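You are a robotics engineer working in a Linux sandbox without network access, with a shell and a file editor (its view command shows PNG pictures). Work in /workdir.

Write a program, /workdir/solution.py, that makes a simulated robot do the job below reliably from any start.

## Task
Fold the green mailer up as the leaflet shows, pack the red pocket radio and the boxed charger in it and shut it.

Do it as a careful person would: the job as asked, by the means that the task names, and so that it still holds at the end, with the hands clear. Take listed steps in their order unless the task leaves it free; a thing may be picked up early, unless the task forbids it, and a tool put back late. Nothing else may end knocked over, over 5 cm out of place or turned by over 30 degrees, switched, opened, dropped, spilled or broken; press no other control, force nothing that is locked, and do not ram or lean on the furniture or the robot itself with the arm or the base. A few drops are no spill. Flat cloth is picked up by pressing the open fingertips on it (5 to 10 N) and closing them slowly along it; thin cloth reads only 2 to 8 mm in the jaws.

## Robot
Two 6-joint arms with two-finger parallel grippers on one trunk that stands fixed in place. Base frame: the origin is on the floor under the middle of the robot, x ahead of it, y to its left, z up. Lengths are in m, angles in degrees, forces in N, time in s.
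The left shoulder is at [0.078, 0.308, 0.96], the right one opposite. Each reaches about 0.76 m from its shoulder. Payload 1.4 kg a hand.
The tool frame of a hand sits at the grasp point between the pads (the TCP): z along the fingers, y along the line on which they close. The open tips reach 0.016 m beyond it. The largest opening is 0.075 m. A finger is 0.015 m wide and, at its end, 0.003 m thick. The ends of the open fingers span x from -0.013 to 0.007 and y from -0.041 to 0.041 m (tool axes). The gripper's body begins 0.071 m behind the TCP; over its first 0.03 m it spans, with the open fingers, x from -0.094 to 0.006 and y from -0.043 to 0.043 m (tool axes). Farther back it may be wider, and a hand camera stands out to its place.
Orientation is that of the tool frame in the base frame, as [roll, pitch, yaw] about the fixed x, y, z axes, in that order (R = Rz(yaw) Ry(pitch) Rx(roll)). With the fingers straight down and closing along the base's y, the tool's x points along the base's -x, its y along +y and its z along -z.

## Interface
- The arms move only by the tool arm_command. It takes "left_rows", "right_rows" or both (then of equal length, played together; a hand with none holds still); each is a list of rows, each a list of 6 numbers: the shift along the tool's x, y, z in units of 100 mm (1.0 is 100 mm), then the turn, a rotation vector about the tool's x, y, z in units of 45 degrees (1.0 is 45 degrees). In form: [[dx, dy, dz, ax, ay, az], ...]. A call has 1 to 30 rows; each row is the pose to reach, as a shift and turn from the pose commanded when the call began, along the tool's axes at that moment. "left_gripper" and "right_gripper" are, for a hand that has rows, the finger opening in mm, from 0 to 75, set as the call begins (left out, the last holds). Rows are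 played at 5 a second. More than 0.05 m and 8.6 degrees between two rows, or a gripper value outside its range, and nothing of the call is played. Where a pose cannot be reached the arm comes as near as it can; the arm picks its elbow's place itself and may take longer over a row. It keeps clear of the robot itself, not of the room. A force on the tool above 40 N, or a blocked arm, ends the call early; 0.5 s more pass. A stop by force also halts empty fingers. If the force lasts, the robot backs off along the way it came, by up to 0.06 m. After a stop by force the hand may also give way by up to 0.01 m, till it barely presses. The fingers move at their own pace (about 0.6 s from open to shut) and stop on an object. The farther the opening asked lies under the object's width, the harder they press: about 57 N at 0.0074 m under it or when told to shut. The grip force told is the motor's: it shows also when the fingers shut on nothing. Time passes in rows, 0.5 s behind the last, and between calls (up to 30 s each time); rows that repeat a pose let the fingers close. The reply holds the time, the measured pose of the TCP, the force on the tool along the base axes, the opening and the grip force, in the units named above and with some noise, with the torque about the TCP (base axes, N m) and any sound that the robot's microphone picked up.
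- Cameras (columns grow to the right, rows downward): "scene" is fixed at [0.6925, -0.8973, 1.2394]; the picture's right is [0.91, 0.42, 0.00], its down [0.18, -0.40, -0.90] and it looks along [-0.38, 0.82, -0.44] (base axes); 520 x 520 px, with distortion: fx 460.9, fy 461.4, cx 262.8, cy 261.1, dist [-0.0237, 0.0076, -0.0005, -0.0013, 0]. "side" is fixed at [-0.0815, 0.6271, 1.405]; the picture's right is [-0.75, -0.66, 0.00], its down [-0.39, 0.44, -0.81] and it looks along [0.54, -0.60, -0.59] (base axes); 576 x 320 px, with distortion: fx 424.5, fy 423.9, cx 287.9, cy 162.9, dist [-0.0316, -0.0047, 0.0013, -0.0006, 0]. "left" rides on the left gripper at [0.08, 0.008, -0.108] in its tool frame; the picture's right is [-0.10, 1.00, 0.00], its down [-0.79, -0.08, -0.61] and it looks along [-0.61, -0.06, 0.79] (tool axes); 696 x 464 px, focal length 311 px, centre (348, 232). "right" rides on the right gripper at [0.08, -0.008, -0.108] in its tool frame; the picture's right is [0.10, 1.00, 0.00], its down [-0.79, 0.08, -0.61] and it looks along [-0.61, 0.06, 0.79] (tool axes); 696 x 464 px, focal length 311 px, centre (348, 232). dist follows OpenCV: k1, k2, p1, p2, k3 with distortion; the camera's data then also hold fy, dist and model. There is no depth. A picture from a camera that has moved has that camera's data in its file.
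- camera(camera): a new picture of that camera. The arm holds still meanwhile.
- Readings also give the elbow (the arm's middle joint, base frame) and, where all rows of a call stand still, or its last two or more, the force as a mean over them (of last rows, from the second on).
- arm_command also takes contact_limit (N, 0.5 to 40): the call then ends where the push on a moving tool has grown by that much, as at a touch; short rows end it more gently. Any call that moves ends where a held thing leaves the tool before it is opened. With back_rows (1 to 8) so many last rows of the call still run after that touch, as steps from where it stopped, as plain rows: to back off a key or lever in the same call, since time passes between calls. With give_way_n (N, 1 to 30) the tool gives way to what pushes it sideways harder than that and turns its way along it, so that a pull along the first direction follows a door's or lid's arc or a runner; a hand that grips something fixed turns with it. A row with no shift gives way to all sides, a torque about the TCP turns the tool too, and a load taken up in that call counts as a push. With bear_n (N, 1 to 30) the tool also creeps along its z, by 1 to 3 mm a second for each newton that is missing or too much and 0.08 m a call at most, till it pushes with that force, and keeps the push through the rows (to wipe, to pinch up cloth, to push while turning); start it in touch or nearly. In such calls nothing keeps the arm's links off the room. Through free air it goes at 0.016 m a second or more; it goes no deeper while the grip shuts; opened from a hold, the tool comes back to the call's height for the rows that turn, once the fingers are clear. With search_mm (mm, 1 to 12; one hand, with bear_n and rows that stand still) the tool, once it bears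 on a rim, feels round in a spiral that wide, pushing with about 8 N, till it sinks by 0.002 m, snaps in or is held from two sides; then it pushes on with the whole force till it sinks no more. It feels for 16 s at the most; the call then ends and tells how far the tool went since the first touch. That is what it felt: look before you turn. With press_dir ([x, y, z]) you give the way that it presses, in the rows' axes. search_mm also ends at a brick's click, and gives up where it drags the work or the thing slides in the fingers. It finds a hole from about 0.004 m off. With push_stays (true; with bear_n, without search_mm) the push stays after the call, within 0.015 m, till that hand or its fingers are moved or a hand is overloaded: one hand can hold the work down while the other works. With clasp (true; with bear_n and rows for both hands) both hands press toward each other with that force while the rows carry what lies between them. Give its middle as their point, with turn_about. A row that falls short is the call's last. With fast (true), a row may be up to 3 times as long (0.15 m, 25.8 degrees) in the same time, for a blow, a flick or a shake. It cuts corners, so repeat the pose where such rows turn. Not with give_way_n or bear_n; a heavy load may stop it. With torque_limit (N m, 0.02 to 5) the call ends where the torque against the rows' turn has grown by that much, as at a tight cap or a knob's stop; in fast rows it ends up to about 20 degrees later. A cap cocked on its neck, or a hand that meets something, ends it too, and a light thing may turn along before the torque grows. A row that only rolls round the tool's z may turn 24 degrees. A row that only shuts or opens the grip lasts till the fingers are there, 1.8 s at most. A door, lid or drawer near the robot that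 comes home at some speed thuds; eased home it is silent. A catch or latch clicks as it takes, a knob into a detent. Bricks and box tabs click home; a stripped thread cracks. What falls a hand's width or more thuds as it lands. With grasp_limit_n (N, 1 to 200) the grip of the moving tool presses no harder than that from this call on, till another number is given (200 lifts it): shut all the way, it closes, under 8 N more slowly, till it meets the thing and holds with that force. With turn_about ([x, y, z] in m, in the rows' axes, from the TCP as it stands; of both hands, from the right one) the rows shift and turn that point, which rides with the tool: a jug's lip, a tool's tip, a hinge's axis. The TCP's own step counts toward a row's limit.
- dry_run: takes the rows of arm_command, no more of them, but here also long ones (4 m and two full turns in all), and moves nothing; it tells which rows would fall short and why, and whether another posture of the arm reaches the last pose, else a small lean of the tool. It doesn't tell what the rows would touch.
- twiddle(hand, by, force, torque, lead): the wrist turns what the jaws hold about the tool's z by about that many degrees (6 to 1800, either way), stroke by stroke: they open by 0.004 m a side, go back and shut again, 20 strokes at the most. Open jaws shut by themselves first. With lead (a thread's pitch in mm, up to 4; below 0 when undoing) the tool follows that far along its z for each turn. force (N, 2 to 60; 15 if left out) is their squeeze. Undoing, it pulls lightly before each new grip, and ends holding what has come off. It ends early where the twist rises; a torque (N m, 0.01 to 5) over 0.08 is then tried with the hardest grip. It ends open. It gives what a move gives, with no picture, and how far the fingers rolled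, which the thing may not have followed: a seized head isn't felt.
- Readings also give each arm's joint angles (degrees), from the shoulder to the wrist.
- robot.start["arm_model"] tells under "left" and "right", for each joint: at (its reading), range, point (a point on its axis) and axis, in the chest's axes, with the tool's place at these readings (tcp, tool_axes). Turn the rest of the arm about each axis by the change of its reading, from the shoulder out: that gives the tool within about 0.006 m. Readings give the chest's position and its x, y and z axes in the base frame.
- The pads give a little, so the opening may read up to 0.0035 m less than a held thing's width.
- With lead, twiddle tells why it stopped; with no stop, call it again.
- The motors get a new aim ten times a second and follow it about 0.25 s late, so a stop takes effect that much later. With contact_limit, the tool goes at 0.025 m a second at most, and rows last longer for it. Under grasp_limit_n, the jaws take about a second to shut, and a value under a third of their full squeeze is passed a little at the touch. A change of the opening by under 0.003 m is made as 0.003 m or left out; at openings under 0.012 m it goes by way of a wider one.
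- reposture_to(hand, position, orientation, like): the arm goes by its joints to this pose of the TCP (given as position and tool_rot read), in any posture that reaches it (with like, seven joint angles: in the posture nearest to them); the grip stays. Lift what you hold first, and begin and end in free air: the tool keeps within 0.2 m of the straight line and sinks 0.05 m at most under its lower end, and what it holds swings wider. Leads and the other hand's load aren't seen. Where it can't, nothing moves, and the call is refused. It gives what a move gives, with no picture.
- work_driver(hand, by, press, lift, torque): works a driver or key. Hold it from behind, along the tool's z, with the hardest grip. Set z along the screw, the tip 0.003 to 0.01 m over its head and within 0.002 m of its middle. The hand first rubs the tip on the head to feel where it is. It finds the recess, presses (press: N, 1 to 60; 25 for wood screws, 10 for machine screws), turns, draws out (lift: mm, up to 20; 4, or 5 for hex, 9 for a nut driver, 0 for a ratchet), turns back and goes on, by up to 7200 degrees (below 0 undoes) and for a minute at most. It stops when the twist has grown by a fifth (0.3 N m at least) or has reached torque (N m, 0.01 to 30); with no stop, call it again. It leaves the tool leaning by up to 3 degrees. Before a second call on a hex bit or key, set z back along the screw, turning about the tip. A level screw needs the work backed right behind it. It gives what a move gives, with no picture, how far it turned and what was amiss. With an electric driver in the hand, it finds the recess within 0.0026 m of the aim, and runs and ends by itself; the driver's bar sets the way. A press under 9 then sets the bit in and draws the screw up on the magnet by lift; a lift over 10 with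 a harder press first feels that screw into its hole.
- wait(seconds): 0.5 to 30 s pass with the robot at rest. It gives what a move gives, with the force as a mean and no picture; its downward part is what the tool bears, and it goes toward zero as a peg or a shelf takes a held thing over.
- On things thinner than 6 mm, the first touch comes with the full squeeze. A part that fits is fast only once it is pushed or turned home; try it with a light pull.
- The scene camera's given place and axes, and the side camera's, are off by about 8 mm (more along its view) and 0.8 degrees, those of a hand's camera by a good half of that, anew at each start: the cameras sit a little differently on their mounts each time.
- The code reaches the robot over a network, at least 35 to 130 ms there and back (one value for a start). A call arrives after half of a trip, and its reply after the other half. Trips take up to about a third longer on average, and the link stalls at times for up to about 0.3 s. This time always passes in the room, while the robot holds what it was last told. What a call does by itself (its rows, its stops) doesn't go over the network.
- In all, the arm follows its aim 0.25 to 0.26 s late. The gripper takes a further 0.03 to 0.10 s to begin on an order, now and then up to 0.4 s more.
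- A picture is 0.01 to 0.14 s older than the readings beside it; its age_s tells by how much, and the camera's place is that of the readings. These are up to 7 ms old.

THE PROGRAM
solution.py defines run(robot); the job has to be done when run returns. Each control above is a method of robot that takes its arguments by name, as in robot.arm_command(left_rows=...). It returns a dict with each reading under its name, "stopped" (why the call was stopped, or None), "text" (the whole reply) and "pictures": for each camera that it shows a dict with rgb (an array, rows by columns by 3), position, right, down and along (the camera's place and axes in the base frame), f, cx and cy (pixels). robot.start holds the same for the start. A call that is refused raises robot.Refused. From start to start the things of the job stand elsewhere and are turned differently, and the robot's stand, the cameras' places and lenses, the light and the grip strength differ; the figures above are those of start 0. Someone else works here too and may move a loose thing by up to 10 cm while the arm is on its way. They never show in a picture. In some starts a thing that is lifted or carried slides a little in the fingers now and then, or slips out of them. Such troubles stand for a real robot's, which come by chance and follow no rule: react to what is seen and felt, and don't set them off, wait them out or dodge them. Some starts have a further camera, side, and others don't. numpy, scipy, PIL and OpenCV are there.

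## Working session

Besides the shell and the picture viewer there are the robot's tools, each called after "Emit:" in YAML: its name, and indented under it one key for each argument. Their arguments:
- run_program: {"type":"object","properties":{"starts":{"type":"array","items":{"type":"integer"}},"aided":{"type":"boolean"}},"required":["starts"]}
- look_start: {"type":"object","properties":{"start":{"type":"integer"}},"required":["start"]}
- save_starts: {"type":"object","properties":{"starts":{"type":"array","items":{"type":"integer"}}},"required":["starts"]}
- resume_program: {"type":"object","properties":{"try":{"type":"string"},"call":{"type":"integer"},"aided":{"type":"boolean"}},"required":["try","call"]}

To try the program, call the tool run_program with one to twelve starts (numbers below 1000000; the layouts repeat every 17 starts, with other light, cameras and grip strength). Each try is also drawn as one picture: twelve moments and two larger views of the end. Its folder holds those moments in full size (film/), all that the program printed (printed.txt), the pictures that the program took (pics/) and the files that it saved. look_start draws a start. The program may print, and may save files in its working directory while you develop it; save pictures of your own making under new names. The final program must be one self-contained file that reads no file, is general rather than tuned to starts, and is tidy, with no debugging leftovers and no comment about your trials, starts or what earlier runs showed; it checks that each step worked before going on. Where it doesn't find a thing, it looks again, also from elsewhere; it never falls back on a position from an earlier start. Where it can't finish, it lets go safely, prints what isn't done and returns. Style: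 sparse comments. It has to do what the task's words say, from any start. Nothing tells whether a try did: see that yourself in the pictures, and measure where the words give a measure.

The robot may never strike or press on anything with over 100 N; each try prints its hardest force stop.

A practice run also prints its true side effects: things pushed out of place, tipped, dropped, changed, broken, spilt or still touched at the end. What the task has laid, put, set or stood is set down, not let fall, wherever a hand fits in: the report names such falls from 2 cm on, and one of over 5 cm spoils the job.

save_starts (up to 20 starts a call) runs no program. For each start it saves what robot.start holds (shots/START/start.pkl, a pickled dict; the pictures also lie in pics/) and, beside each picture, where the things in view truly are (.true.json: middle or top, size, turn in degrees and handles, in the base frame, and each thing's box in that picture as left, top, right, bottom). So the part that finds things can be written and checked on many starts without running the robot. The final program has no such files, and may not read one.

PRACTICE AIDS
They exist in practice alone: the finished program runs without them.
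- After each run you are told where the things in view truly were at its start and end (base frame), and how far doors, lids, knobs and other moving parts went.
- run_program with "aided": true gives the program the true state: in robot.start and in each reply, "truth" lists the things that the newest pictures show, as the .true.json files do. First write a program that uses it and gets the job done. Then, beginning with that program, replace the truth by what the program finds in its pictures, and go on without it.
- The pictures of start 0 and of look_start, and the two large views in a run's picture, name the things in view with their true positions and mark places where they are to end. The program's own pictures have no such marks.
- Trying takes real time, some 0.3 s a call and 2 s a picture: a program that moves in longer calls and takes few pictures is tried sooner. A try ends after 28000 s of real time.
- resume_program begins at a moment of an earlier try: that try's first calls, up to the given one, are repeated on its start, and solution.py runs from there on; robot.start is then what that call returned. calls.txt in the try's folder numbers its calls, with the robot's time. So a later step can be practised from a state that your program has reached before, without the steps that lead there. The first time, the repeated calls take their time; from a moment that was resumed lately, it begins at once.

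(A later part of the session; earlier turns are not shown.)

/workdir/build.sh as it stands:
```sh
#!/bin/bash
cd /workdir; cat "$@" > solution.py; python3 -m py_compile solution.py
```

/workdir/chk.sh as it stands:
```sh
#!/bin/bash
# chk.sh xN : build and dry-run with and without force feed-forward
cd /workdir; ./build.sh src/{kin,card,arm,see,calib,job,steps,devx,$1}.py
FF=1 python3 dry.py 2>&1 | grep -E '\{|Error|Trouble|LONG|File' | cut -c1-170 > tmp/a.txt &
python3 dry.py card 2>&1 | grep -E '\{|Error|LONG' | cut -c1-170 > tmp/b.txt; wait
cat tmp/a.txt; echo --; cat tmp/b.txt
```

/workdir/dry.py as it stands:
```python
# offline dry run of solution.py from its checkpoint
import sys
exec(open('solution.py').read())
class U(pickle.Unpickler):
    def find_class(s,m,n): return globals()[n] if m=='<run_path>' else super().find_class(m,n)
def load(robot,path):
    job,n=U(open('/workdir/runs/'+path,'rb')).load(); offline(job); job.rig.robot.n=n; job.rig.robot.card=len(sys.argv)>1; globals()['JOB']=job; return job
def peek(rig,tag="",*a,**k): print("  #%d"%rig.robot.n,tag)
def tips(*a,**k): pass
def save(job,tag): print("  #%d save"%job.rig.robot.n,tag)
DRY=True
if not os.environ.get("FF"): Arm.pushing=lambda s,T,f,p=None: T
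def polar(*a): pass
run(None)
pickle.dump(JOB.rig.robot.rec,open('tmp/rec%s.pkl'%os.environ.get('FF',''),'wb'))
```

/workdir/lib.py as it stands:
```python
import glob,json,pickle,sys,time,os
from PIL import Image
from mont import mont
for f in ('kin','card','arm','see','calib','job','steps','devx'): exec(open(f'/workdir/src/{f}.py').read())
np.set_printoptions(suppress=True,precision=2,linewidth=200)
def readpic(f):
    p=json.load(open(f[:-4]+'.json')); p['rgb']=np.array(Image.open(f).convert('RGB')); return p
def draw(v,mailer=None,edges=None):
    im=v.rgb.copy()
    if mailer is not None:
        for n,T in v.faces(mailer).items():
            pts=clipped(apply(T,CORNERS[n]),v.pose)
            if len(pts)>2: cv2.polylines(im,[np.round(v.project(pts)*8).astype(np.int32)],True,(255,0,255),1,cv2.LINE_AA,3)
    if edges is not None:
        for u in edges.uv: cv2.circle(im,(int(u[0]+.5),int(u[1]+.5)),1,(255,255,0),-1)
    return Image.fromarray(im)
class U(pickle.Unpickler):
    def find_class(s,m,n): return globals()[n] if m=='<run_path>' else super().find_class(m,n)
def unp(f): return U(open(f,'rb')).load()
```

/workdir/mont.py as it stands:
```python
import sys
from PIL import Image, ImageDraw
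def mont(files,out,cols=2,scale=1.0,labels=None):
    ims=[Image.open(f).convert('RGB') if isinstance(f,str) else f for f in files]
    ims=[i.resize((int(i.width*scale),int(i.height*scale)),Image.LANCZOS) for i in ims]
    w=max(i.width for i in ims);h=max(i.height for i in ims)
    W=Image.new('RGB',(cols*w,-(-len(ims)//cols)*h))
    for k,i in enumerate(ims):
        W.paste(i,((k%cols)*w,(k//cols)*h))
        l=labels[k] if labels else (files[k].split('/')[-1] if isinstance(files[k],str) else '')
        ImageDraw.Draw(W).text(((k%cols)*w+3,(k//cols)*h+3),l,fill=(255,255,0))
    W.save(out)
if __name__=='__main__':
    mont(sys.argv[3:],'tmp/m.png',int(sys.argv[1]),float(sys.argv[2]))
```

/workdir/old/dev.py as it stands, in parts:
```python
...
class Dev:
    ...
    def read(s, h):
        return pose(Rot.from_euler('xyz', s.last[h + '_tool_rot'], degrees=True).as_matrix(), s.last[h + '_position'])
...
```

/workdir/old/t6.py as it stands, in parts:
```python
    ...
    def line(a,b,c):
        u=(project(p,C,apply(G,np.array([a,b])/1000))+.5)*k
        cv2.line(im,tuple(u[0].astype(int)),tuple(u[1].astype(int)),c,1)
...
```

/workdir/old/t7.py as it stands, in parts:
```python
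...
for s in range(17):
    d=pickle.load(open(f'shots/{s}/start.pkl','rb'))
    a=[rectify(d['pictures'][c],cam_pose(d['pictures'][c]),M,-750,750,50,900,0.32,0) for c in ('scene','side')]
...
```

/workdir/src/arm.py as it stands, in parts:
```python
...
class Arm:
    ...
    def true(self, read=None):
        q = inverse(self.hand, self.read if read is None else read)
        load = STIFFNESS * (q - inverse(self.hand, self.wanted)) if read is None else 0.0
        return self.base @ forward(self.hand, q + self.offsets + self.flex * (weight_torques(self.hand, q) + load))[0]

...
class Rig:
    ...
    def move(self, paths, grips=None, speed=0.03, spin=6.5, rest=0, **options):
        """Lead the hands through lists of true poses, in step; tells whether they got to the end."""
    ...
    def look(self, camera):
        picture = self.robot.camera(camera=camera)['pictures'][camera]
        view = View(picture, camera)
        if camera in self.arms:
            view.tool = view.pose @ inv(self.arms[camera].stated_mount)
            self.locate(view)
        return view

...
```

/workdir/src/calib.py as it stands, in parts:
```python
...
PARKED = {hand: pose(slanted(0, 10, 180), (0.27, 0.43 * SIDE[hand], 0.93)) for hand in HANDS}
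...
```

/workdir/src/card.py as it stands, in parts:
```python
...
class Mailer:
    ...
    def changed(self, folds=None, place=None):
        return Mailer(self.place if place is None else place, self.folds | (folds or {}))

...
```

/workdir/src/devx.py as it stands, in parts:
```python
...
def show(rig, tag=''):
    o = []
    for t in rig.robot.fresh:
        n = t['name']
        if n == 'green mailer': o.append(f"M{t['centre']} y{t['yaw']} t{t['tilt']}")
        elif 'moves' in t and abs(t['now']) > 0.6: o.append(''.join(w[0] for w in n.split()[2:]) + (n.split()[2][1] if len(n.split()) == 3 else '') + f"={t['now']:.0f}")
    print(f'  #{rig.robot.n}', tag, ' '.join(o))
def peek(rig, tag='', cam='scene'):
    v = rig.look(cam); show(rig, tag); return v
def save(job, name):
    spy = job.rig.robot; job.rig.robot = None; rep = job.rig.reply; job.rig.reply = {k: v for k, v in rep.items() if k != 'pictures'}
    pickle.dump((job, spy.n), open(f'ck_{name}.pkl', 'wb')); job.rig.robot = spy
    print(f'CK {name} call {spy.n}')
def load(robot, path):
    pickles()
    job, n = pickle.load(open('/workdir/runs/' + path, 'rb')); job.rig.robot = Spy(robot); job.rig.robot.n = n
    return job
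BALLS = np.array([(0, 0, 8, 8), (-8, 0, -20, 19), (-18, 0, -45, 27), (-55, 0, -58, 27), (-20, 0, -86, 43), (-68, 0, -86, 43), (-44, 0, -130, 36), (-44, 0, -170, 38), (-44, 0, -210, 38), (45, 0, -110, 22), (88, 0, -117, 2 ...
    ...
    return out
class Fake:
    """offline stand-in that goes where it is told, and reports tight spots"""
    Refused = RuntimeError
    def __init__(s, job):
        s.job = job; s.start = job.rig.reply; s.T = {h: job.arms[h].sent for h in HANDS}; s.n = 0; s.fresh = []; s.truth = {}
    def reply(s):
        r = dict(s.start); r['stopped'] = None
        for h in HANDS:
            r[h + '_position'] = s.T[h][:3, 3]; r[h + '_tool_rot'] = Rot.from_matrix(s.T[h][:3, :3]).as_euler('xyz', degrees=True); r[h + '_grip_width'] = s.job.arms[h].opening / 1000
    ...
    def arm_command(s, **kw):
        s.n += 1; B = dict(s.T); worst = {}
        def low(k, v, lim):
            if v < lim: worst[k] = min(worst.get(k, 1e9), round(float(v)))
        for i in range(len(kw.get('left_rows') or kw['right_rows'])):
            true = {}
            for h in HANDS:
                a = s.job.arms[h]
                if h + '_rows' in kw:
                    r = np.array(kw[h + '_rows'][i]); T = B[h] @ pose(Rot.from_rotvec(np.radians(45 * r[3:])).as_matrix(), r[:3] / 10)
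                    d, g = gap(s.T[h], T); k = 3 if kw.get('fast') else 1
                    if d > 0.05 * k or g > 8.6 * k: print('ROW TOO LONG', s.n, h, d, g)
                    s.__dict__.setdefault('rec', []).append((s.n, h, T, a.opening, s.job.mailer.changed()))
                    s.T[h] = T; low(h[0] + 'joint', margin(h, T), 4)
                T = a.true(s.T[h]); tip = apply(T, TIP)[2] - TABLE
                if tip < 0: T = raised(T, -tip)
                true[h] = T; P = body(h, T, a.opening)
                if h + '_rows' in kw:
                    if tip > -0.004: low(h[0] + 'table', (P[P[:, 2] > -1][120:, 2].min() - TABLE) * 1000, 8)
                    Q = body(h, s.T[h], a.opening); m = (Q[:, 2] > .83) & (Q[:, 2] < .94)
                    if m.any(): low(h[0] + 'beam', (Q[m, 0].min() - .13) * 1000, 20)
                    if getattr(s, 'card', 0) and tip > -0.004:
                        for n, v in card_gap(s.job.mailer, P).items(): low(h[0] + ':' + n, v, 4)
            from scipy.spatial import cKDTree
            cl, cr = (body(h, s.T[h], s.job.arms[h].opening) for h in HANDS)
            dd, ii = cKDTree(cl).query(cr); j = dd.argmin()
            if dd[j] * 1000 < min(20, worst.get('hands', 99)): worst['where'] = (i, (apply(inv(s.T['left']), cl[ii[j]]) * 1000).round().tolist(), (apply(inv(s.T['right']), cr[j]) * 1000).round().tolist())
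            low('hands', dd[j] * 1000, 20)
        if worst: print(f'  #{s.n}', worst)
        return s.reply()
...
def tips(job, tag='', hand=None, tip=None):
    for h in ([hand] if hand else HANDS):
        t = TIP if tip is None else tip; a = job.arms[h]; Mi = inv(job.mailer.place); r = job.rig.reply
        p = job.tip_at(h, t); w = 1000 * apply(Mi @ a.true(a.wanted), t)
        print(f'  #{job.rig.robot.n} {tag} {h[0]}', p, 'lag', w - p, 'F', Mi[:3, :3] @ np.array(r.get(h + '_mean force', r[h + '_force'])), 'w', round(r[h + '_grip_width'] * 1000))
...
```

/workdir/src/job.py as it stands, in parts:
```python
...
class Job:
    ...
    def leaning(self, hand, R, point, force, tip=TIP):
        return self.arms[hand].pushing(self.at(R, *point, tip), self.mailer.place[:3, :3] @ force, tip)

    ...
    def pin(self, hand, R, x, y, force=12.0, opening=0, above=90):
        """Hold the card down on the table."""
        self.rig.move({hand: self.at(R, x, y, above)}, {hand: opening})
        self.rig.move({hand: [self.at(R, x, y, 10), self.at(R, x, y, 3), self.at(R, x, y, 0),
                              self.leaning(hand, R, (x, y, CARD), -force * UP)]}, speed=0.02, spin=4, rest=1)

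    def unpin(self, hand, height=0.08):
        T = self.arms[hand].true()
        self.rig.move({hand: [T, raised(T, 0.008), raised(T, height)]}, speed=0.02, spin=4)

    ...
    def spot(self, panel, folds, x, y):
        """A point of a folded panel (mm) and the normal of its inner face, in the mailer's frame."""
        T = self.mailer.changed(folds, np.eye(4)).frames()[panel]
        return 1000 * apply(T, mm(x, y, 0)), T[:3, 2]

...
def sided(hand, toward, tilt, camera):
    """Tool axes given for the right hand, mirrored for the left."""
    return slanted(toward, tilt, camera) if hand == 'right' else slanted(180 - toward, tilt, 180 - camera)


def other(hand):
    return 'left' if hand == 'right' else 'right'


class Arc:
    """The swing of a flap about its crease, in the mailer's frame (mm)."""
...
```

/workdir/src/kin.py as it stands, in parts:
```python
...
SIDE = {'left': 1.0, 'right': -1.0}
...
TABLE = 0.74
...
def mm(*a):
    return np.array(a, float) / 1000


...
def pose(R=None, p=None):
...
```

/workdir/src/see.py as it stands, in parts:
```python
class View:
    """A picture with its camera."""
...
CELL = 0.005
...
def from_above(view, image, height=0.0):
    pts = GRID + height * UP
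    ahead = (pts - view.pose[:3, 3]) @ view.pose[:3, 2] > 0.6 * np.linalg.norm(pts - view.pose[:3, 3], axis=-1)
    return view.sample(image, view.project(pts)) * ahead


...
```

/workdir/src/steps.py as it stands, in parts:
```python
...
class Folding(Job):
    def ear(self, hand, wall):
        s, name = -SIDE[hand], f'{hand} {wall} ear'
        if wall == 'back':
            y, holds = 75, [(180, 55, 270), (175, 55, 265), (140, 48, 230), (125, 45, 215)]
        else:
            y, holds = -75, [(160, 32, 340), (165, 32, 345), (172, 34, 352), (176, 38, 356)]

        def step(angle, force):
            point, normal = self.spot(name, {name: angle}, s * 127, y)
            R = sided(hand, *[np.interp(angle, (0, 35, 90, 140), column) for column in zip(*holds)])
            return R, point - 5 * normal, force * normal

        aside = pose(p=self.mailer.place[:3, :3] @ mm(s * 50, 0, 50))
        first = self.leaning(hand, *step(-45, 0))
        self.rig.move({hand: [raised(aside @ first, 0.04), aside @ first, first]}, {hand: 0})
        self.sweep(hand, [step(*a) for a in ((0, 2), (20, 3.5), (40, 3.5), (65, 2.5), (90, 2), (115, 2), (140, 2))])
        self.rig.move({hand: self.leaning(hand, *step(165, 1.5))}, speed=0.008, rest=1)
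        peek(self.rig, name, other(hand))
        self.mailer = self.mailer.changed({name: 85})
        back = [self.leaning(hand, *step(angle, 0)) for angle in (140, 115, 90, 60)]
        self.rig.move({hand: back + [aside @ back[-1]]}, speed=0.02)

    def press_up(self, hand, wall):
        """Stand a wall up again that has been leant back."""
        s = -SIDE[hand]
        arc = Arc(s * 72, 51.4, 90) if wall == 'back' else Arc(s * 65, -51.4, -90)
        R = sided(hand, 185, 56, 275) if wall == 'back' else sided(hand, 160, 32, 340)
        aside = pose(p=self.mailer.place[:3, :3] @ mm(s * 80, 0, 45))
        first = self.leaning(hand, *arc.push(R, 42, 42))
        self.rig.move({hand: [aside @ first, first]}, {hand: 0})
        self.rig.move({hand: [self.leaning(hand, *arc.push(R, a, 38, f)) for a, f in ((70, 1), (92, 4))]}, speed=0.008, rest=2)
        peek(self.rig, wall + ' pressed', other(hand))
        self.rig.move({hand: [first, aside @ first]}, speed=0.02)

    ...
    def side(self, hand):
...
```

```bash
cd /workdir; head -10 runs/033_start13/printed.txt | cut -c1-200; ls runs/033_start13/pics | grep png | head -8| tr '\n' ' '; python3 mont.py 2 0.7 $(ls runs/033_start13/pics/*.png | head -4)
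```

```text
  #168 right back ear M[0.38, -0.033, 0.741] y-90.0 t0 rbe=159 fw=81 bw=63 lfe=-10 lbe=-8 rfe=-10
  #179 right front ear M[0.398, -0.019, 0.741] y-79.0 t0 rfe=6 fw=92 lfe=-10 rwt=1 bw=64 rbe=81 lbe=-8
  #194 left back ear M[0.398, -0.02, 0.741] y-80.0 t0 lbe=155 fw=68 bw=69 rfe=6 rbe=81 rwt=1 lfe=-10
  #205 left front ear M[0.4, -0.02, 0.741] y-80.0 t0 lfe=172 fw=64 rfe=6 row=1 rbe=81 lbe=65 rwt=1 bw=62
  #209 front pressed M[0.408, -0.024, 0.741] y-85.0 t0 lfe=90 fw=69 rfe=6 row=1 rbe=81 rwt=1 bw=63 lbe=65
  #213 back pressed M[0.408, -0.026, 0.742] y-87.0 t0 lbe=81 fw=69 llw=-13 rfe=6 rbe=81 bw=93 lfe=90 rwt=1
  #215 up M[0.412, -0.028, 0.741] y-89.0 t0 fw=69 llw=-1 rfe=6 rbe=81 lbe=81 bw=83 rwt=1 lfe=90
CK ears call 215
  #222 catch l [-135.4  -11.6   12.1] lag [-0.1 -1.5 -1.5] F [-0.1 -1.7  0.5] w 0
  #223 r41 a176 l [-113.2   -3.6    4.3] lag [0.9 0.8 0.5] F [0.9 0.8 0.5] w 0
194_right.png 209_left.png 221_left.png 238_right.png 250_right.png 254_right.png 259_right.png 261_left.png 
```

View /workdir/tmp/m.png

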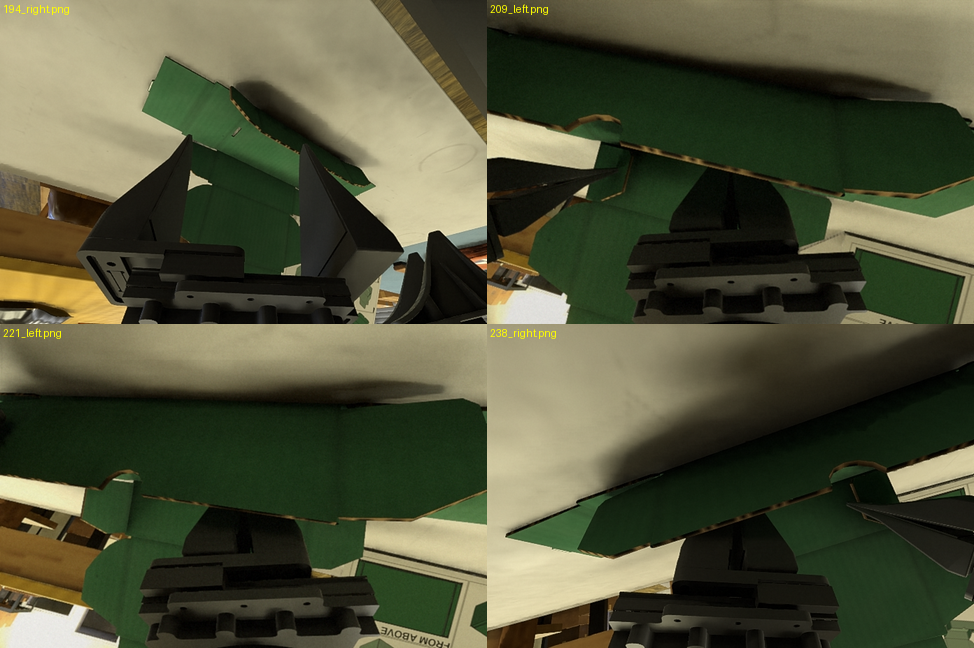

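```bash
cd /workdir; python3 - <<'E'
s=open('src/steps.py').read()
s=s.replace("y, holds = 75, [(180, 55, 270), (175, 55, 265), (140, 48, 230), (125, 45, 215)]","y, holds = 62, [(185, 54, 275), (178, 54, 268), (140, 48, 230), (125, 45, 215)]")
s=s.replace("y, holds = -75, [(160, 32, 340), (165, 32, 345), (172, 34, 352), (176, 38, 356)]","y, holds = -62, [(130, 36, 320), (140, 36, 328), (168, 34, 350), (176, 36, 356)]")
open('src/steps.py','w').write(s)
s=open('src/devx.py').read()
s=s.replace("    v = rig.look(cam); show(rig, tag); return v","""    v = rig.look(cam); show(rig, tag); t = [t for t in rig.robot.fresh if t['name'] == 'green mailer']; job = globals().get('JOB')
    if t and job and getattr(rig, 'watch', True) and np.hypot(*(t[0]['centre'][:2] - job.mailer.place[:2, 3])) > 0.007: print('MOVED'); raise SystemExit
    return v""")
s=s.replace("job.rig.robot.n = n\n    return job","job.rig.robot.n = n; globals()['JOB'] = job\n    return job")
open('src/devx.py','w').write(s)
E
./chk.sh x6 | grep -v "ear': -\?[0-9]}" | head -12
```

```text
--
  #167 {'where': (1, [6.0, -43.0, -86.0], [106.0, 24.0, -96.0]), 'hands': 16}
  #177 {'r:right front ear': 0, 'r:front': 0}
  #201 {'l:left front ear': 0, 'l:front': 0}
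  #205 {'l:front': 2}
  #207 {'l:left wing': -1, 'l:back': -1, 'l:left back ear': 0, 'l:lid': 2}
  #208 {'l:back': 2, 'l:left back ear': 2, 'l:left wing': -1}
  #231 {'l:left inner': 3}
  #232 {'l:left inner': -1}
  #233 {'l:left inner': -1}
  #236 {'l:left inner': -1, 'l:left wing': 0}
  #237 {'l:left inner': -1, 'l:left wing': 0}
```

Emit:
resume_program:
  try: "032_start13"
  call: 155
  aided: true

```text
start 13: the program ran to its end; ended at 318 s after 24 calls; force stops 0; side effects: order box is still touched; order box right front ear is still touched; picture: runs/034_start13/film.png
truly, at the start (base frame, m): green mailer middle [0.395, -0.043, 0.741], turned 150.0 degrees; red pocket radio middle [0.375, -0.462, 0.749], turned -123.0 degrees; green mailer inside top [0.393, -0.046, 0.743], turned 150.0 degrees; boxed charger middle [0.438, 0.331, 0.748], turned -108.0 degrees; green mailer right front ear middle [0.338, 0.082, 0.741], turned to -0.0 degrees (shut 90.0, open 0.0); green mailer right wall top middle [0.261, 0.035, 0.741], turned to -0.0 degrees (shut 90.0, open 0.0); green mailer right outer wall middle [0.289, 0.019, 0.741], turned to -0.0 degrees (shut 90.0, open 0.0); green mailer right inner wall middle [0.234, 0.051, 0.741], turned to -0.0 degrees (shut 90.0, open 0.0); green mailer front wall middle [0.436, 0.026, 0.741], turned to 0.0 degrees (shut 90.0, open 0.0); green mailer right back ear middle [0.258, -0.054, 0.741], turned to 0.0 degrees (shut 90.0, open 0.0); green mailer lid middle [0.314, -0.18, 0.741], turned to -0.0 degrees (shut 90.0, open 0.0); green mailer back wall middle [0.354, -0.112, 0.741], turned to -0.0 degrees (shut 90.0, open 0.0); green mailer right lid wing middle [0.225, -0.129,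 0.741], turned to 0.0 degrees (shut 90.0, open 0.0); green mailer tuck flap middle [0.276, -0.245, 0.741], turned to -0.0 degrees (shut 90.0, open 0.0); green mailer left lid wing middle [0.403, -0.233, 0.741], turned to 0.0 degrees (shut 90.0, open 0.0); green mailer left back ear middle [0.452, -0.168, 0.741], turned to 0.0 degrees (shut 90.0, open 0.0)
truly, at the end (base frame, m): green mailer middle [0.386, -0.025, 0.741], turned -88.0 degrees; red pocket radio middle [0.375, -0.462, 0.749], turned -123.0 degrees; green mailer inside top [0.39, -0.025, 0.743], turned -88.0 degrees; boxed charger middle [0.438, 0.331, 0.748], turned -108.0 degrees; green mailer right front ear middle [0.33, -0.095, 0.768], turned to 170.5 degrees (shut 90.0, open 0.0); green mailer front wall middle [0.323, -0.027, 0.768], turned to 67.2 degrees (shut 90.0, open 0.0); green mailer right outer wall middle [0.391, -0.147, 0.742], turned to 0.0 degrees (shut 90.0, open 0.0); green mailer left outer wall middle [0.381, 0.098, 0.742], turned to 0.1 degrees (shut 90.0, open 0.0); green mailer left front ear middle [0.316, 0.085, 0.765], turned to -9.9 degrees (shut 90.0, open 0.0); green mailer back wall middle [0.447, -0.022, 0.769], turned to 70.9 degrees (shut 90.0, open 0.0); green mailer right back ear middle [0.429, -0.115, 0.775], turned to 85.7 degrees (shut 90.0, open 0.0); green mailer right wall top middle [0.392, -0.179, 0.742], turned to 0.5 degrees (shut 90.0, open 0.0); green mailer left back ear middle [0.445, 0.09, 0.766], turned to -8.4 degrees (shut 90.0, open 0.0); green mailer left wall top middle [0.38, 0.13, 0.742], turned to 0.0 degrees (shut 90.0, open 0.0); green mailer right inner wall middle [0.393, -0.211, 0.742], turned to 0.0 degrees (shut 90.0, open 0.0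); green mailer lid middle [0.473, -0.021, 0.843], turned to -0.4 degrees (shut 90.0, open 0.0)
truly, parts that move: green mailer right front ear turns from 90 (shut) to 0 (open) degrees: -0 at the start, -9.9 to 170.5 on the way, 170.5 at the end; green mailer right wall top turns from 90 (shut) to 0 (open) degrees: -0 at the start, -0 to 0.5 on the way, 0.5 at the end; green mailer right outer wall turns from 90 (shut) to 0 (open) degrees: -0 at the start, -0 to 0.3 on the way, 0 at the end; green mailer right inner wall turns from 90 (shut) to 0 (open) degrees: -0 at the start, -0 to -0 on the way, 0 at the end; green mailer front wall turns from 90 (shut) to 0 (open) degrees: 0 at the start, 0 to 93.6 on the way, 67.2 at the end; green mailer right back ear turns from 90 (shut) to 0 (open) degrees: 0 at the start, -8.4 to 166.3 on the way, 85.7 at the end; green mailer lid turns from 90 (shut) to 0 (open) degrees: -0 at the start, -0.4 to -0 on the way, -0.4 at the end; green mailer back wall turns from 90 (shut) to 0 (open) degrees: -0 at the start, -0 to 73.1 on the way, 70.9 at the end
  #168 right back ear M[0.38, -0.033, 0.741] y-90.0 t0 rbe=166 fw=81 bw=71 lfe=-10 lbe=-8 rfe=-10
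  #179 right front ear M[0.386, -0.025, 0.741] y-88.0 t0 rfe=170 fw=67 lfe=-10 bw=71 rbe=86 lbe=-8
MOVED
```

```bash
cd /workdir; cat > src/x7.py <<'E'
def run(robot):
    job = load(robot, '032_start13/ck_B.pkl'); rig = job.rig; job.__class__ = Folding; hand = 'right'; s = 1
    rig.move(PARKED)
    job.pin(other(hand), sided(hand, 61, 25, 280), -40 * s, -9, 20, above=100)
    mv = rig.move
    def spy(paths, *a, **k):
        r = mv(paths, *a, **k)
        if k.get('rest'): tips(job, '', 'right'); peek(rig, '', 'right')
        return r
    rig.move = spy; rig.watch = False
    job.ear(hand, 'front')
E
./chk.sh x7 | grep -v "ear': -\?[0-9]}" | head -12
```

```text
  #159 {'rbeam': 10}
--
  #159 {'rbeam': 10}
  #167 {'r:right front ear': 0, 'r:front': 0}
```

Emit:
resume_program:
  try: "032_start13"
  call: 155
  aided: true

```text
start 13: the program ran to its end; ended at 302 s after 22 calls; force stops 0; side effects: order box is still touched; picture: runs/035_start13/film.png
truly, at the start (base frame, m): green mailer middle [0.395, -0.043, 0.741], turned 150.0 degrees; red pocket radio middle [0.375, -0.462, 0.749], turned -123.0 degrees; green mailer inside top [0.393, -0.046, 0.743], turned 150.0 degrees; boxed charger middle [0.438, 0.331, 0.748], turned -108.0 degrees; green mailer right front ear middle [0.338, 0.082, 0.741], turned to -0.0 degrees (shut 90.0, open 0.0); green mailer right wall top middle [0.261, 0.035, 0.741], turned to -0.0 degrees (shut 90.0, open 0.0); green mailer right outer wall middle [0.289, 0.019, 0.741], turned to -0.0 degrees (shut 90.0, open 0.0); green mailer right inner wall middle [0.234, 0.051, 0.741], turned to -0.0 degrees (shut 90.0, open 0.0); green mailer front wall middle [0.436, 0.026, 0.741], turned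 to 0.0 degrees (shut 90.0, open 0.0); green mailer right back ear middle [0.258, -0.054, 0.741], turned to 0.0 degrees (shut 90.0, open 0.0); green mailer lid middle [0.314, -0.18, 0.741], turned to -0.0 degrees (shut 90.0, open 0.0); green mailer back wall middle [0.354, -0.112, 0.741], turned to -0.0 degrees (shut 90.0, open 0.0); green mailer right lid wing middle [0.225, -0.129, 0.741], turned to 0.0 degrees (shut 90.0, open 0.0); green mailer tuck flap middle [0.276, -0.245, 0.741], turned to -0.0 degrees (shut 90.0, open 0.0); green mailer left lid wing middle [0.403, -0.233, 0.741], turned to 0.0 degrees (shut 90.0, open 0.0); green mailer left back ear middle [0.452, -0.168, 0.741], turned to 0.0 degrees (shut 90.0, open 0.0)
truly, at the end (base frame, m): green mailer middle [0.381, -0.031, 0.741], turned -90.0 degrees; red pocket radio middle [0.375, -0.462, 0.749], turned -123.0 degrees; green mailer inside top [0.385, -0.031, 0.743], turned -90.0 degrees; boxed charger middle [0.438, 0.331, 0.748], turned -108.0 degrees; green mailer front wall middle [0.321, -0.031, 0.769], turned to 72.3 degrees (shut 90.0, open 0.0); green mailer left outer wall middle [0.381, 0.091, 0.742], turned to 0.0 degrees (shut 90.0, open 0.0); green mailer left front ear middle [0.317, 0.081, 0.767], turned to -9.9 degrees (shut 90.0, open 0.0); green mailer right inner wall middle [0.381, -0.217, 0.742], turned to 0.0 degrees (shut 90.0, open 0.0); green mailer right wall top middle [0.381, -0.186, 0.742], turned to 0.4 degrees (shut 90.0, open 0.0); green mailer back wall middle [0.441, -0.031, 0.769], turned to 73.1 degrees (shut 90.0, open 0.0); green mailer right front ear middle [0.342, -0.123, 0.775], turned to 86.0 degrees (shut 90.0, open 0.0); green mailer right outer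 wall middle [0.381, -0.154, 0.742], turned to 0.0 degrees (shut 90.0, open 0.0); green mailer left back ear middle [0.444, 0.081, 0.767], turned to -8.4 degrees (shut 90.0, open 0.0); green mailer left wall top middle [0.381, 0.124, 0.742], turned to 0.0 degrees (shut 90.0, open 0.0); green mailer right back ear middle [0.444, -0.143, 0.767], turned to -8.4 degrees (shut 90.0, open 0.0); green mailer right lid wing middle [0.464, -0.134, 0.845], turned to 0.1 degrees (shut 90.0, open 0.0)
truly, parts that move: green mailer right front ear turns from 90 (shut) to 0 (open) degrees: -0 at the start, -9.9 to 164.8 on the way, 86 at the end; green mailer right wall top turns from 90 (shut) to 0 (open) degrees: -0 at the start, -0 to 0.4 on the way, 0.4 at the end; green mailer right outer wall turns from 90 (shut) to 0 (open) degrees: -0 at the start, -0 to 0.3 on the way, 0 at the end; green mailer right inner wall turns from 90 (shut) to 0 (open) degrees: -0 at the start, -0 to -0 on the way, 0 at the end; green mailer front wall turns from 90 (shut) to 0 (open) degrees: 0 at the start, 0 to 93.2 on the way, 72.3 at the end; green mailer right back ear turns from 90 (shut) to 0 (open) degrees: 0 at the start, -8.4 to 0 on the way, -8.4 at the end; green mailer lid turns from 90 (shut) to 0 (open) degrees: -0 at the start, -0.4 to -0 on the way, -0.4 at the end; green mailer back wall turns from 90 (shut) to 0 (open) degrees: -0 at the start, -0 to 73.1 on the way, 73.1 at the end
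  #160  r [125.2 -51.6  14.5] lag [-1.4  8.4  4.9] F [ 0.9 -2.8 -1.7] w 0
  #161  M[0.38, -0.033, 0.741] y-90.0 t0 rfe=11 fw=92 lfe=-10 bw=73 lbe=-8 rbe=-8
  #162  r [123.1 -35.9  18.7] lag [-4.6 11.8  8.2] F [ 1.7 -2.7  0.7] w 0
  #163  M[0.38, -0.033, 0.741] y-90.0 t0 rfe=37 fw=92 lfe=-10 bw=73 lbe=-8 rbe=-8
  #164  r [118.9 -32.8  16. ] lag [-5.6 10.   6.9] F [ 0.9 -2.3  1.7] w 0
  #165  M[0.38, -0.033, 0.741] y-90.0 t0 rfe=46 fw=92 lfe=-10 bw=73 rbe=-8 lbe=-8
  #166  r [112.2 -28.9  15.1] lag [-5.9  4.3  1.2] F [ 2.5 -2.7  3. ] w 0
  #167  M[0.38, -0.033, 0.741] y-90.0 t0 rfe=60 fw=93 lfe=-10 bw=73 rbe=-8 lbe=-8
  #168  r [116.  -31.1  15.8] lag [-24.4   8.9  -1.8] F [ 9.2 -6.4 12.7] w 0
  #169  M[0.38, -0.033, 0.741] y-90.0 t0 rfe=60 fw=93 lfe=-10 bw=73 rbe=-8 lbe=-8
  #170  r [ 66.  -20.   10.4] lag [-5.9  1.5  2.1] F [ 0.5 -1.1 -0.7] w 0
  #171  M[0.381, -0.031, 0.741] y-90.0 t0 rfe=135 fw=80 lfe=-10 bw=73 rbe=-8 lbe=-8
  #172  r [ 60.9 -23.5  14.4] lag [-1.2 -7.  -0.4] F [ 0.3  0.8 -0.4] w 0
  #173  M[0.381, -0.031, 0.741] y-90.0 t0 rfe=141 fw=74 lfe=-10 bw=73 rbe=-8 lbe=-8
  #174  r [ 56.3 -40.9  12.6] lag [-0.1 -8.8 -1.8] F [-0.3  1.7 -1.1] w 0
  #175  M[0.381, -0.031, 0.741] y-90.0 t0 rfe=165 fw=72 lfe=-10 bw=73 lbe=-8 rbe=-8
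  #176 right front ear M[0.381, -0.031, 0.741] y-90.0 t0 rfe=165 fw=72 lfe=-10 bw=73 lbe=-8 rbe=-8
```

```bash
cd /workdir; python3 - <<'E'
s=open('src/steps.py').read()
old=s[s.index("        if wall == 'back':\n            y, holds"):s.index("        aside = pose(p=self.mailer.place[:3, :3] @ mm(s * 50")]
new='''        if wall == 'back':
            way, holds = 1, [(185, 54, 275), (178, 54, 268), (140, 48, 230), (125, 45, 215)]
        else:
            way, holds = -1, [(165, 54, 262), (170, 54, 265), (180, 54, 270), (184, 52, 274)]

        def step(angle, force):
            *hold, y = [np.interp(angle, (0, 35, 90, 140), column) for column in (*zip(*holds), (60, 64, 70, 64))]
            point, normal = self.spot(name, {name: angle}, s * 127, way * y)
            return sided(hand, *hold), point - 6 * normal, force * normal

'''
s=s.replace(old,new)
s=s.replace("((0, 2), (20, 3.5), (40, 3.5), (65, 2.5), (90, 2), (115, 2), (140, 2))","((0, 2), (20, 3), (40, 2.5), (65, 2), (90, 2), (115, 2), (140, 2))").replace("step(165, 1.5)","step(160, 1.5)")
s=s.replace("R = sided(hand, 185, 56, 275) if wall == 'back' else sided(hand, 160, 32, 340)","R = sided(hand, 185, 56, 275) if wall == 'back' else sided(hand, 135, 34, 325)")
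open('src/steps.py','w').write(s)
E
./chk.sh x6 | grep -v "ear': -\?[0-9]}" | head -8
```

```text
  #159 {'rtable': 7}
  #183 {'ltable': 7}
--
  #159 {'rtable': 7}
  #167 {'where': (2, [6.0, -43.0, -86.0], [106.0, 24.0, -96.0]), 'hands': 20}
  #175 {'r:right wing': 0}
  #176 {'r:right back ear': 3, 'r:right wing': -1}
  #177 {'r:right back ear': -1, 'r:right wing': 1}
```

```bash
cd /workdir; sed -i "s/\[(165, 54, 262), (170, 54, 265), (180, 54, 270), (184, 52, 274)\]/[(165, 52, 258), (165, 52, 258), (165, 52, 258), (163, 51, 256)]/; s/(185, 54, 275), (178, 54, 268)/(185, 53, 275), (178, 53, 268)/" src/steps.py; ./chk.sh x6 | grep -v "ear': -\?[0-9]}" | head -8
```

```text
  #159 {'rtable': 8}
  #183 {'ltable': 7}
--
  #159 {'rtable': 8}
  #167 {'where': (2, [6.0, -43.0, -86.0], [106.0, 24.0, -96.0]), 'hands': 20}
  #183 {'ltable': 7}
  #201 {'l:left front ear': -1, 'l:front': 2}
  #204 {'l:front': -1}
```

Emit:
resume_program:
  try: "032_start13"
  call: 155
  aided: true

```text
start 13: the program ran to its end; ended at 335 s after 32 calls; force stops 0; side effects: order box is still touched; picture: runs/036_start13/film.png
truly, at the start (base frame, m): green mailer middle [0.395, -0.043, 0.741], turned 150.0 degrees; red pocket radio middle [0.375, -0.462, 0.749], turned -123.0 degrees; green mailer inside top [0.393, -0.046, 0.743], turned 150.0 degrees; boxed charger middle [0.438, 0.331, 0.748], turned -108.0 degrees; green mailer right front ear middle [0.338, 0.082, 0.741], turned to -0.0 degrees (shut 90.0, open 0.0); green mailer right wall top middle [0.261, 0.035, 0.741], turned to -0.0 degrees (shut 90.0, open 0.0); green mailer right outer wall middle [0.289, 0.019, 0.741], turned to -0.0 degrees (shut 90.0, open 0.0); green mailer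 right inner wall middle [0.234, 0.051, 0.741], turned to -0.0 degrees (shut 90.0, open 0.0); green mailer front wall middle [0.436, 0.026, 0.741], turned to 0.0 degrees (shut 90.0, open 0.0); green mailer right back ear middle [0.258, -0.054, 0.741], turned to 0.0 degrees (shut 90.0, open 0.0); green mailer lid middle [0.314, -0.18, 0.741], turned to -0.0 degrees (shut 90.0, open 0.0); green mailer back wall middle [0.354, -0.112, 0.741], turned to -0.0 degrees (shut 90.0, open 0.0); green mailer right lid wing middle [0.225, -0.129, 0.741], turned to 0.0 degrees (shut 90.0, open 0.0); green mailer tuck flap middle [0.276, -0.245, 0.741], turned to -0.0 degrees (shut 90.0, open 0.0); green mailer left lid wing middle [0.403, -0.233, 0.741], turned to 0.0 degrees (shut 90.0, open 0.0); green mailer left back ear middle [0.452, -0.168, 0.741], turned to 0.0 degrees (shut 90.0, open 0.0)
truly, at the end (base frame, m): green mailer middle [0.382, -0.031, 0.742], turned -90.0 degrees; red pocket radio middle [0.375, -0.462, 0.749], turned -123.0 degrees; green mailer inside top [0.386, -0.031, 0.743], turned -90.0 degrees; boxed charger middle [0.438, 0.331, 0.748], turned -108.0 degrees; green mailer right front ear middle [0.345, -0.122, 0.774], turned to 85.0 degrees (shut 90.0, open 0.0); green mailer front wall middle [0.324, -0.03, 0.769], turned to 75.5 degrees (shut 90.0, open 0.0); green mailer right back ear middle [0.422, -0.124, 0.775], turned to 80.6 degrees (shut 90.0, open 0.0); green mailer left lid wing middle [0.471, 0.072, 0.843], turned to 0.1 degrees (shut 90.0, open 0.0); green mailer left back ear middle [0.447, 0.081, 0.766], turned to -8.4 degrees (shut 90.0, open 0.0); green mailer right outer wall middle [0.382, -0.153, 0.742], turned to 0.2 degrees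 (shut 90.0, open 0.0); green mailer back wall middle [0.444, -0.031, 0.769], turned to 70.3 degrees (shut 90.0, open 0.0); green mailer right wall top middle [0.381, -0.186, 0.742], turned to 0.0 degrees (shut 90.0, open 0.0); green mailer left wall top middle [0.383, 0.124, 0.742], turned to 0.0 degrees (shut 90.0, open 0.0); green mailer left inner wall middle [0.383, 0.156, 0.742], turned to -0.0 degrees (shut 90.0, open 0.0); green mailer left outer wall middle [0.383, 0.092, 0.741], turned to -0.0 degrees (shut 90.0, open 0.0); green mailer lid middle [0.471, -0.031, 0.843], turned to -0.4 degrees (shut 90.0, open 0.0)
truly, parts that move: green mailer right front ear turns from 90 (shut) to 0 (open) degrees: -0 at the start, -9.9 to 164.6 on the way, 85 at the end; green mailer right wall top turns from 90 (shut) to 0 (open) degrees: -0 at the start, -0 to -0 on the way, 0 at the end; green mailer right outer wall turns from 90 (shut) to 0 (open) degrees: -0 at the start, -0 to 0.3 on the way, 0.2 at the end; green mailer right inner wall turns from 90 (shut) to 0 (open) degrees: -0 at the start, -0 to -0 on the way, -0 at the end; green mailer front wall turns from 90 (shut) to 0 (open) degrees: 0 at the start, 0 to 80.9 on the way, 75.5 at the end; green mailer right back ear turns from 90 (shut) to 0 (open) degrees: 0 at the start, -8.4 to 157 on the way, 80.6 at the end; green mailer lid turns from 90 (shut) to 0 (open) degrees: -0 at the start, -0.4 to -0 on the way, -0.4 at the end; green mailer back wall turns from 90 (shut) to 0 (open) degrees: -0 at the start, -0 to 73 on the way, 70.3 at the end
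  #168 right back ear M[0.38, -0.033, 0.741] y-90.0 t0 rbe=157 fw=81 bw=70 lfe=-10 rfe=-10 lbe=-8
  #179 right front ear M[0.38, -0.032, 0.741] y-90.0 t0 rfe=165 fw=76 lfe=-10 rbe=81 bw=70 lbe=-8
  #185 STOP stopped in row 17 (left hand): the arm was blocked; the commanded pose is now the measured one
  #187 ABORT M[0.382, -0.031, 0.742] y-90.0 t0 rfe=85 fw=76 rbe=81 lbe=-8 bw=70
```

```bash
cd /workdir; python3 mont.py 1 1 $(ls runs/036_start13/pics/*scene.png | tail -1); python3 - <<'E'
import json,glob
for s in range(17):
    T={}
    for f in glob.glob(f'/workdir/shots/{s}/**/*.true.json',recursive=True):
        for t in json.load(open(f))['things']: T[t['name']]=t
    l=T.get('leaflet'); print(s,l and (l['centre'],l['size'],l['yaw'],l['tilt']),[n for n in T if 'mailer' not in n and n not in('leaflet','red pocket radio','boxed charger')])
E
```

```text
0 ([0.622, 0.309, 0.873], [0.42, 0.193, 0.265], -86.0, 0) []
1 None []
2 None []
3 None []
4 None []
5 None []
6 None []
7 None []
8 None []
9 None []
10 None []
11 ([0.66, 0.366, 0.873], [0.42, 0.193, 0.265], -82.0, 0) []
12 ([0.683, 0.267, 0.873], [0.42, 0.193, 0.265], -95.0, 0) []
13 None []
14 None []
15 ([0.654, 0.356, 0.873], [0.42, 0.193, 0.265], -96.0, 0) ['folded orange t-shirt']
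16 None []
```

View /workdir/tmp/m.png

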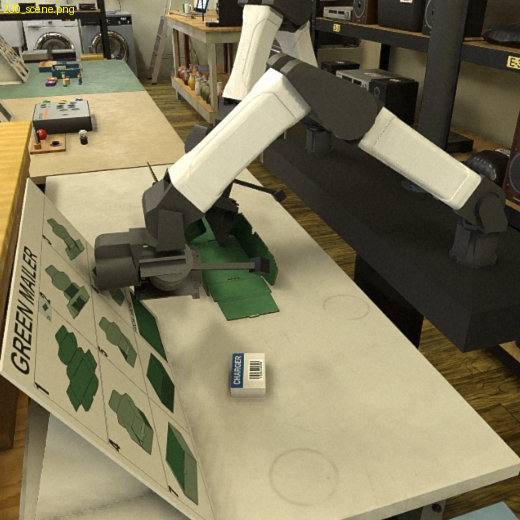

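```bash
cd /workdir; cat > t8.py <<'E'
from lib import *
ims=[]
for s in range(17):
    st=pickle.load(open(f'shots/{s}/start.pkl','rb'))
    v=View(st['pictures']['scene'],'scene')
    im=np.stack([from_above(v,v.rgb[...,k]) for k in range(3)],-1)[20:210].astype(np.uint8)
    im=np.ascontiguousarray(im[::-1,::-1])
    for x in (0.2,0.4,0.6): cv2.line(im,(0,int(189-x/CELL)),(319,int(189-x/CELL)),(255,255,0) if x==.4 else (0,200,255),1)
    for y in (-0.2,0,0.2): cv2.line(im,(int(159-y/CELL),0),(int(159-y/CELL),189),(255,0,255) if y==0 else (0,200,255),1)
    cv2.putText(im,str(s),(3,14),0,0.5,(255,0,0),2); ims.append(im)
ims+=[ims[0]*0]*3
Image.fromarray(np.vstack([np.hstack(ims[i:i+5]) for i in range(0,20,5)])).save('tmp/m.png')
E
python3 t8.py
```

```text
(no output)
```

View /workdir/tmp/m.png

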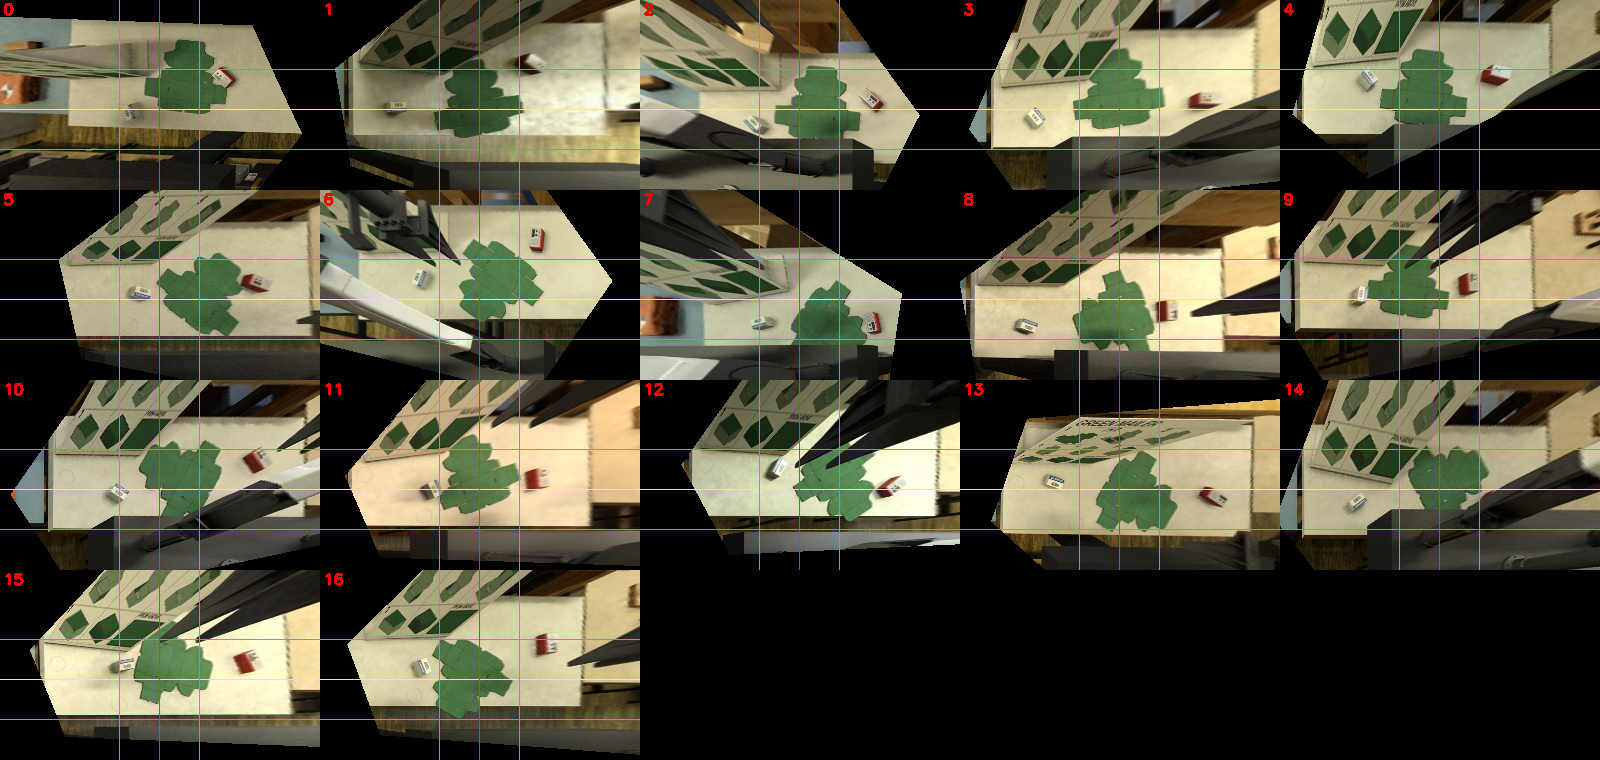

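```bash
cd /workdir
python3 - <<'E'
s=open('src/devx.py').read()
s=s.replace("class Fake:",'''LEAFLET = [0.528, 0.13]
def leaflet_gap(P, foot=None):
    x0, y0 = foot or LEAFLET; z = P[:, 2] - TABLE
    front = (x0 - P[:, 0]) * 0.808 + z * 0.589
    return 1000 * np.linalg.norm(np.maximum(np.c_[front, y0 - P[:, 1], z - 0.27], 0), axis=1).min()
class Fake:''')
s=s.replace("                    if getattr(s, 'card', 0)","                    low(h[0] + 'leaflet', leaflet_gap(P), 25)\n                    if getattr(s, 'card', 0)")
open('src/devx.py','w').write(s)
s=open('src/steps.py').read()
s=s.replace("[(185, 53, 275), (178, 53, 268), (140, 48, 230), (125, 45, 215)]","[(155, 50, 248), (155, 50, 248), (140, 48, 230), (125, 45, 215)]")
s=s.replace("first = self.leaning(hand, *step(-45, 0))","first = self.leaning(hand, *step(-45, 0))")
s=s.replace("aside = pose(p=self.mailer.place[:3, :3] @ mm(s * 50, 0, 50))","aside = pose(p=self.mailer.place[:3, :3] @ mm(s * 55, -15, 45))")
s=s.replace("arc = Arc(s * 72, 51.4, 90) if","arc = Arc(s * 76, 51.4, 90) if").replace("R = sided(hand, 185, 56, 275) if","R = sided(hand, 176, 54, 268) if")
open('src/steps.py','w').write(s)
E
cat > src/x6.py <<'E'
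def run(robot):
    job = load(robot, '032_start13/ck_B.pkl'); rig = job.rig; job.__class__ = Folding
    job.mailer = job.mailer.changed({'back': 74})
    for hand in ('left', 'right'):
        s = -SIDE[hand]
        rig.move(PARKED)
        job.pin(other(hand), sided(hand, 61, 25, 280), -40 * s, -9, 20, above=100)
        job.ear(hand, 'back'); job.ear(hand, 'front')
        if hand == 'left': job.unpin(other(hand), 0.1)
    job.press_up('right', 'front'); job.press_up('right', 'back')
    job.mailer = job.mailer.changed({'back': 83, 'front': 81}); peek(rig, 'up', 'right')
    save(job, 'ears')
    job.side('right')
E
./chk.sh x6 | grep -v "ear': -\?[0-9]}" | head -30
```

```text
  #169 {'lbeam': 11}
  #193 {'rbeam': 17}
--
  #177 {'l:left front ear': -1, 'l:front': 2}
  #191 {'where': (2, [6.0, -43.0, -86.0], [106.0, 24.0, -96.0]), 'hands': 19}
  #204 {'r:front': -1}
  #206 {'r:right wing': -1}
  #208 {'r:back': 0, 'r:right back ear': -1, 'r:right wing': -1}
  #232 {'r:right inner': -1}
  #233 {'r:right inner': -1}
  #236 {'r:right inner': -1, 'r:right wing': 0}
  #237 {'r:right inner': -1, 'r:right wing': 0}
  #238 {'r:right outer': 0, 'r:right top': -1, 'r:right inner': -1}
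  #239 {'r:right top': 2, 'r:right inner': -1}
  #240 {'r:right inner': -1}
  #241 {'r:right front ear': 1, 'r:right inner': -1}
  #242 {'r:right front ear': -1, 'r:right inner': -1}
  #243 {'r:right front ear': -1, 'r:right inner': -1, 'where': (3, [-75.0, -89.0, -165.0], [-100.0, 75.0, -166.0]), 'hands': 13}
  #244 {'r:right front ear': 0, 'r:right inner': -1, 'where': (0, [-75.0, -89.0, -165.0], [-101.0, 75.0, -165.0]), 'hands': 18}
  #245 {'where': (3, [-75.0, -89.0, -165.0], [-101.0, 75.0, -165.0]), 'hands': 19}
```

```bash
cd /workdir; sed -i "s/mm(s \* 55, -15, 45))/mm(s * 55, -15 * way, 45))/; s/mm(s \* 80, 0, 45))/mm(s * 90, 0, 20))/" src/steps.py; ./chk.sh x6 | grep -v "ear': -\?[0-9]}" | head -8
```

```text
--
  #177 {'l:left front ear': -1, 'l:front': 2}
  #191 {'where': (2, [6.0, -43.0, -86.0], [106.0, 24.0, -96.0]), 'hands': 19}
  #204 {'r:front': -1}
  #206 {'r:right wing': -1}
  #208 {'r:back': 0, 'r:right back ear': -1, 'r:right wing': -1}
  #232 {'r:right inner': -1}
  #233 {'r:right inner': -1}
```

```bash
cd /workdir; sed -i "s/Arc(s \* 76, 51.4, 90) if/Arc(s * 82, 51.4, 90) if/; s/sided(hand, 176, 54, 268) if/sided(hand, 182, 60, 272) if/" src/steps.py; ./chk.sh x6 | grep -v "ear': -\?[0-9]}" | head -8
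```

```text
--
  #177 {'l:left front ear': -1, 'l:front': 2}
  #191 {'where': (2, [6.0, -43.0, -86.0], [106.0, 24.0, -96.0]), 'hands': 19}
  #204 {'r:front': -1}
  #206 {'r:right wing': 2}
  #208 {'r:right wing': 3}
  #232 {'r:right inner': -1}
  #233 {'r:right inner': -1}
```

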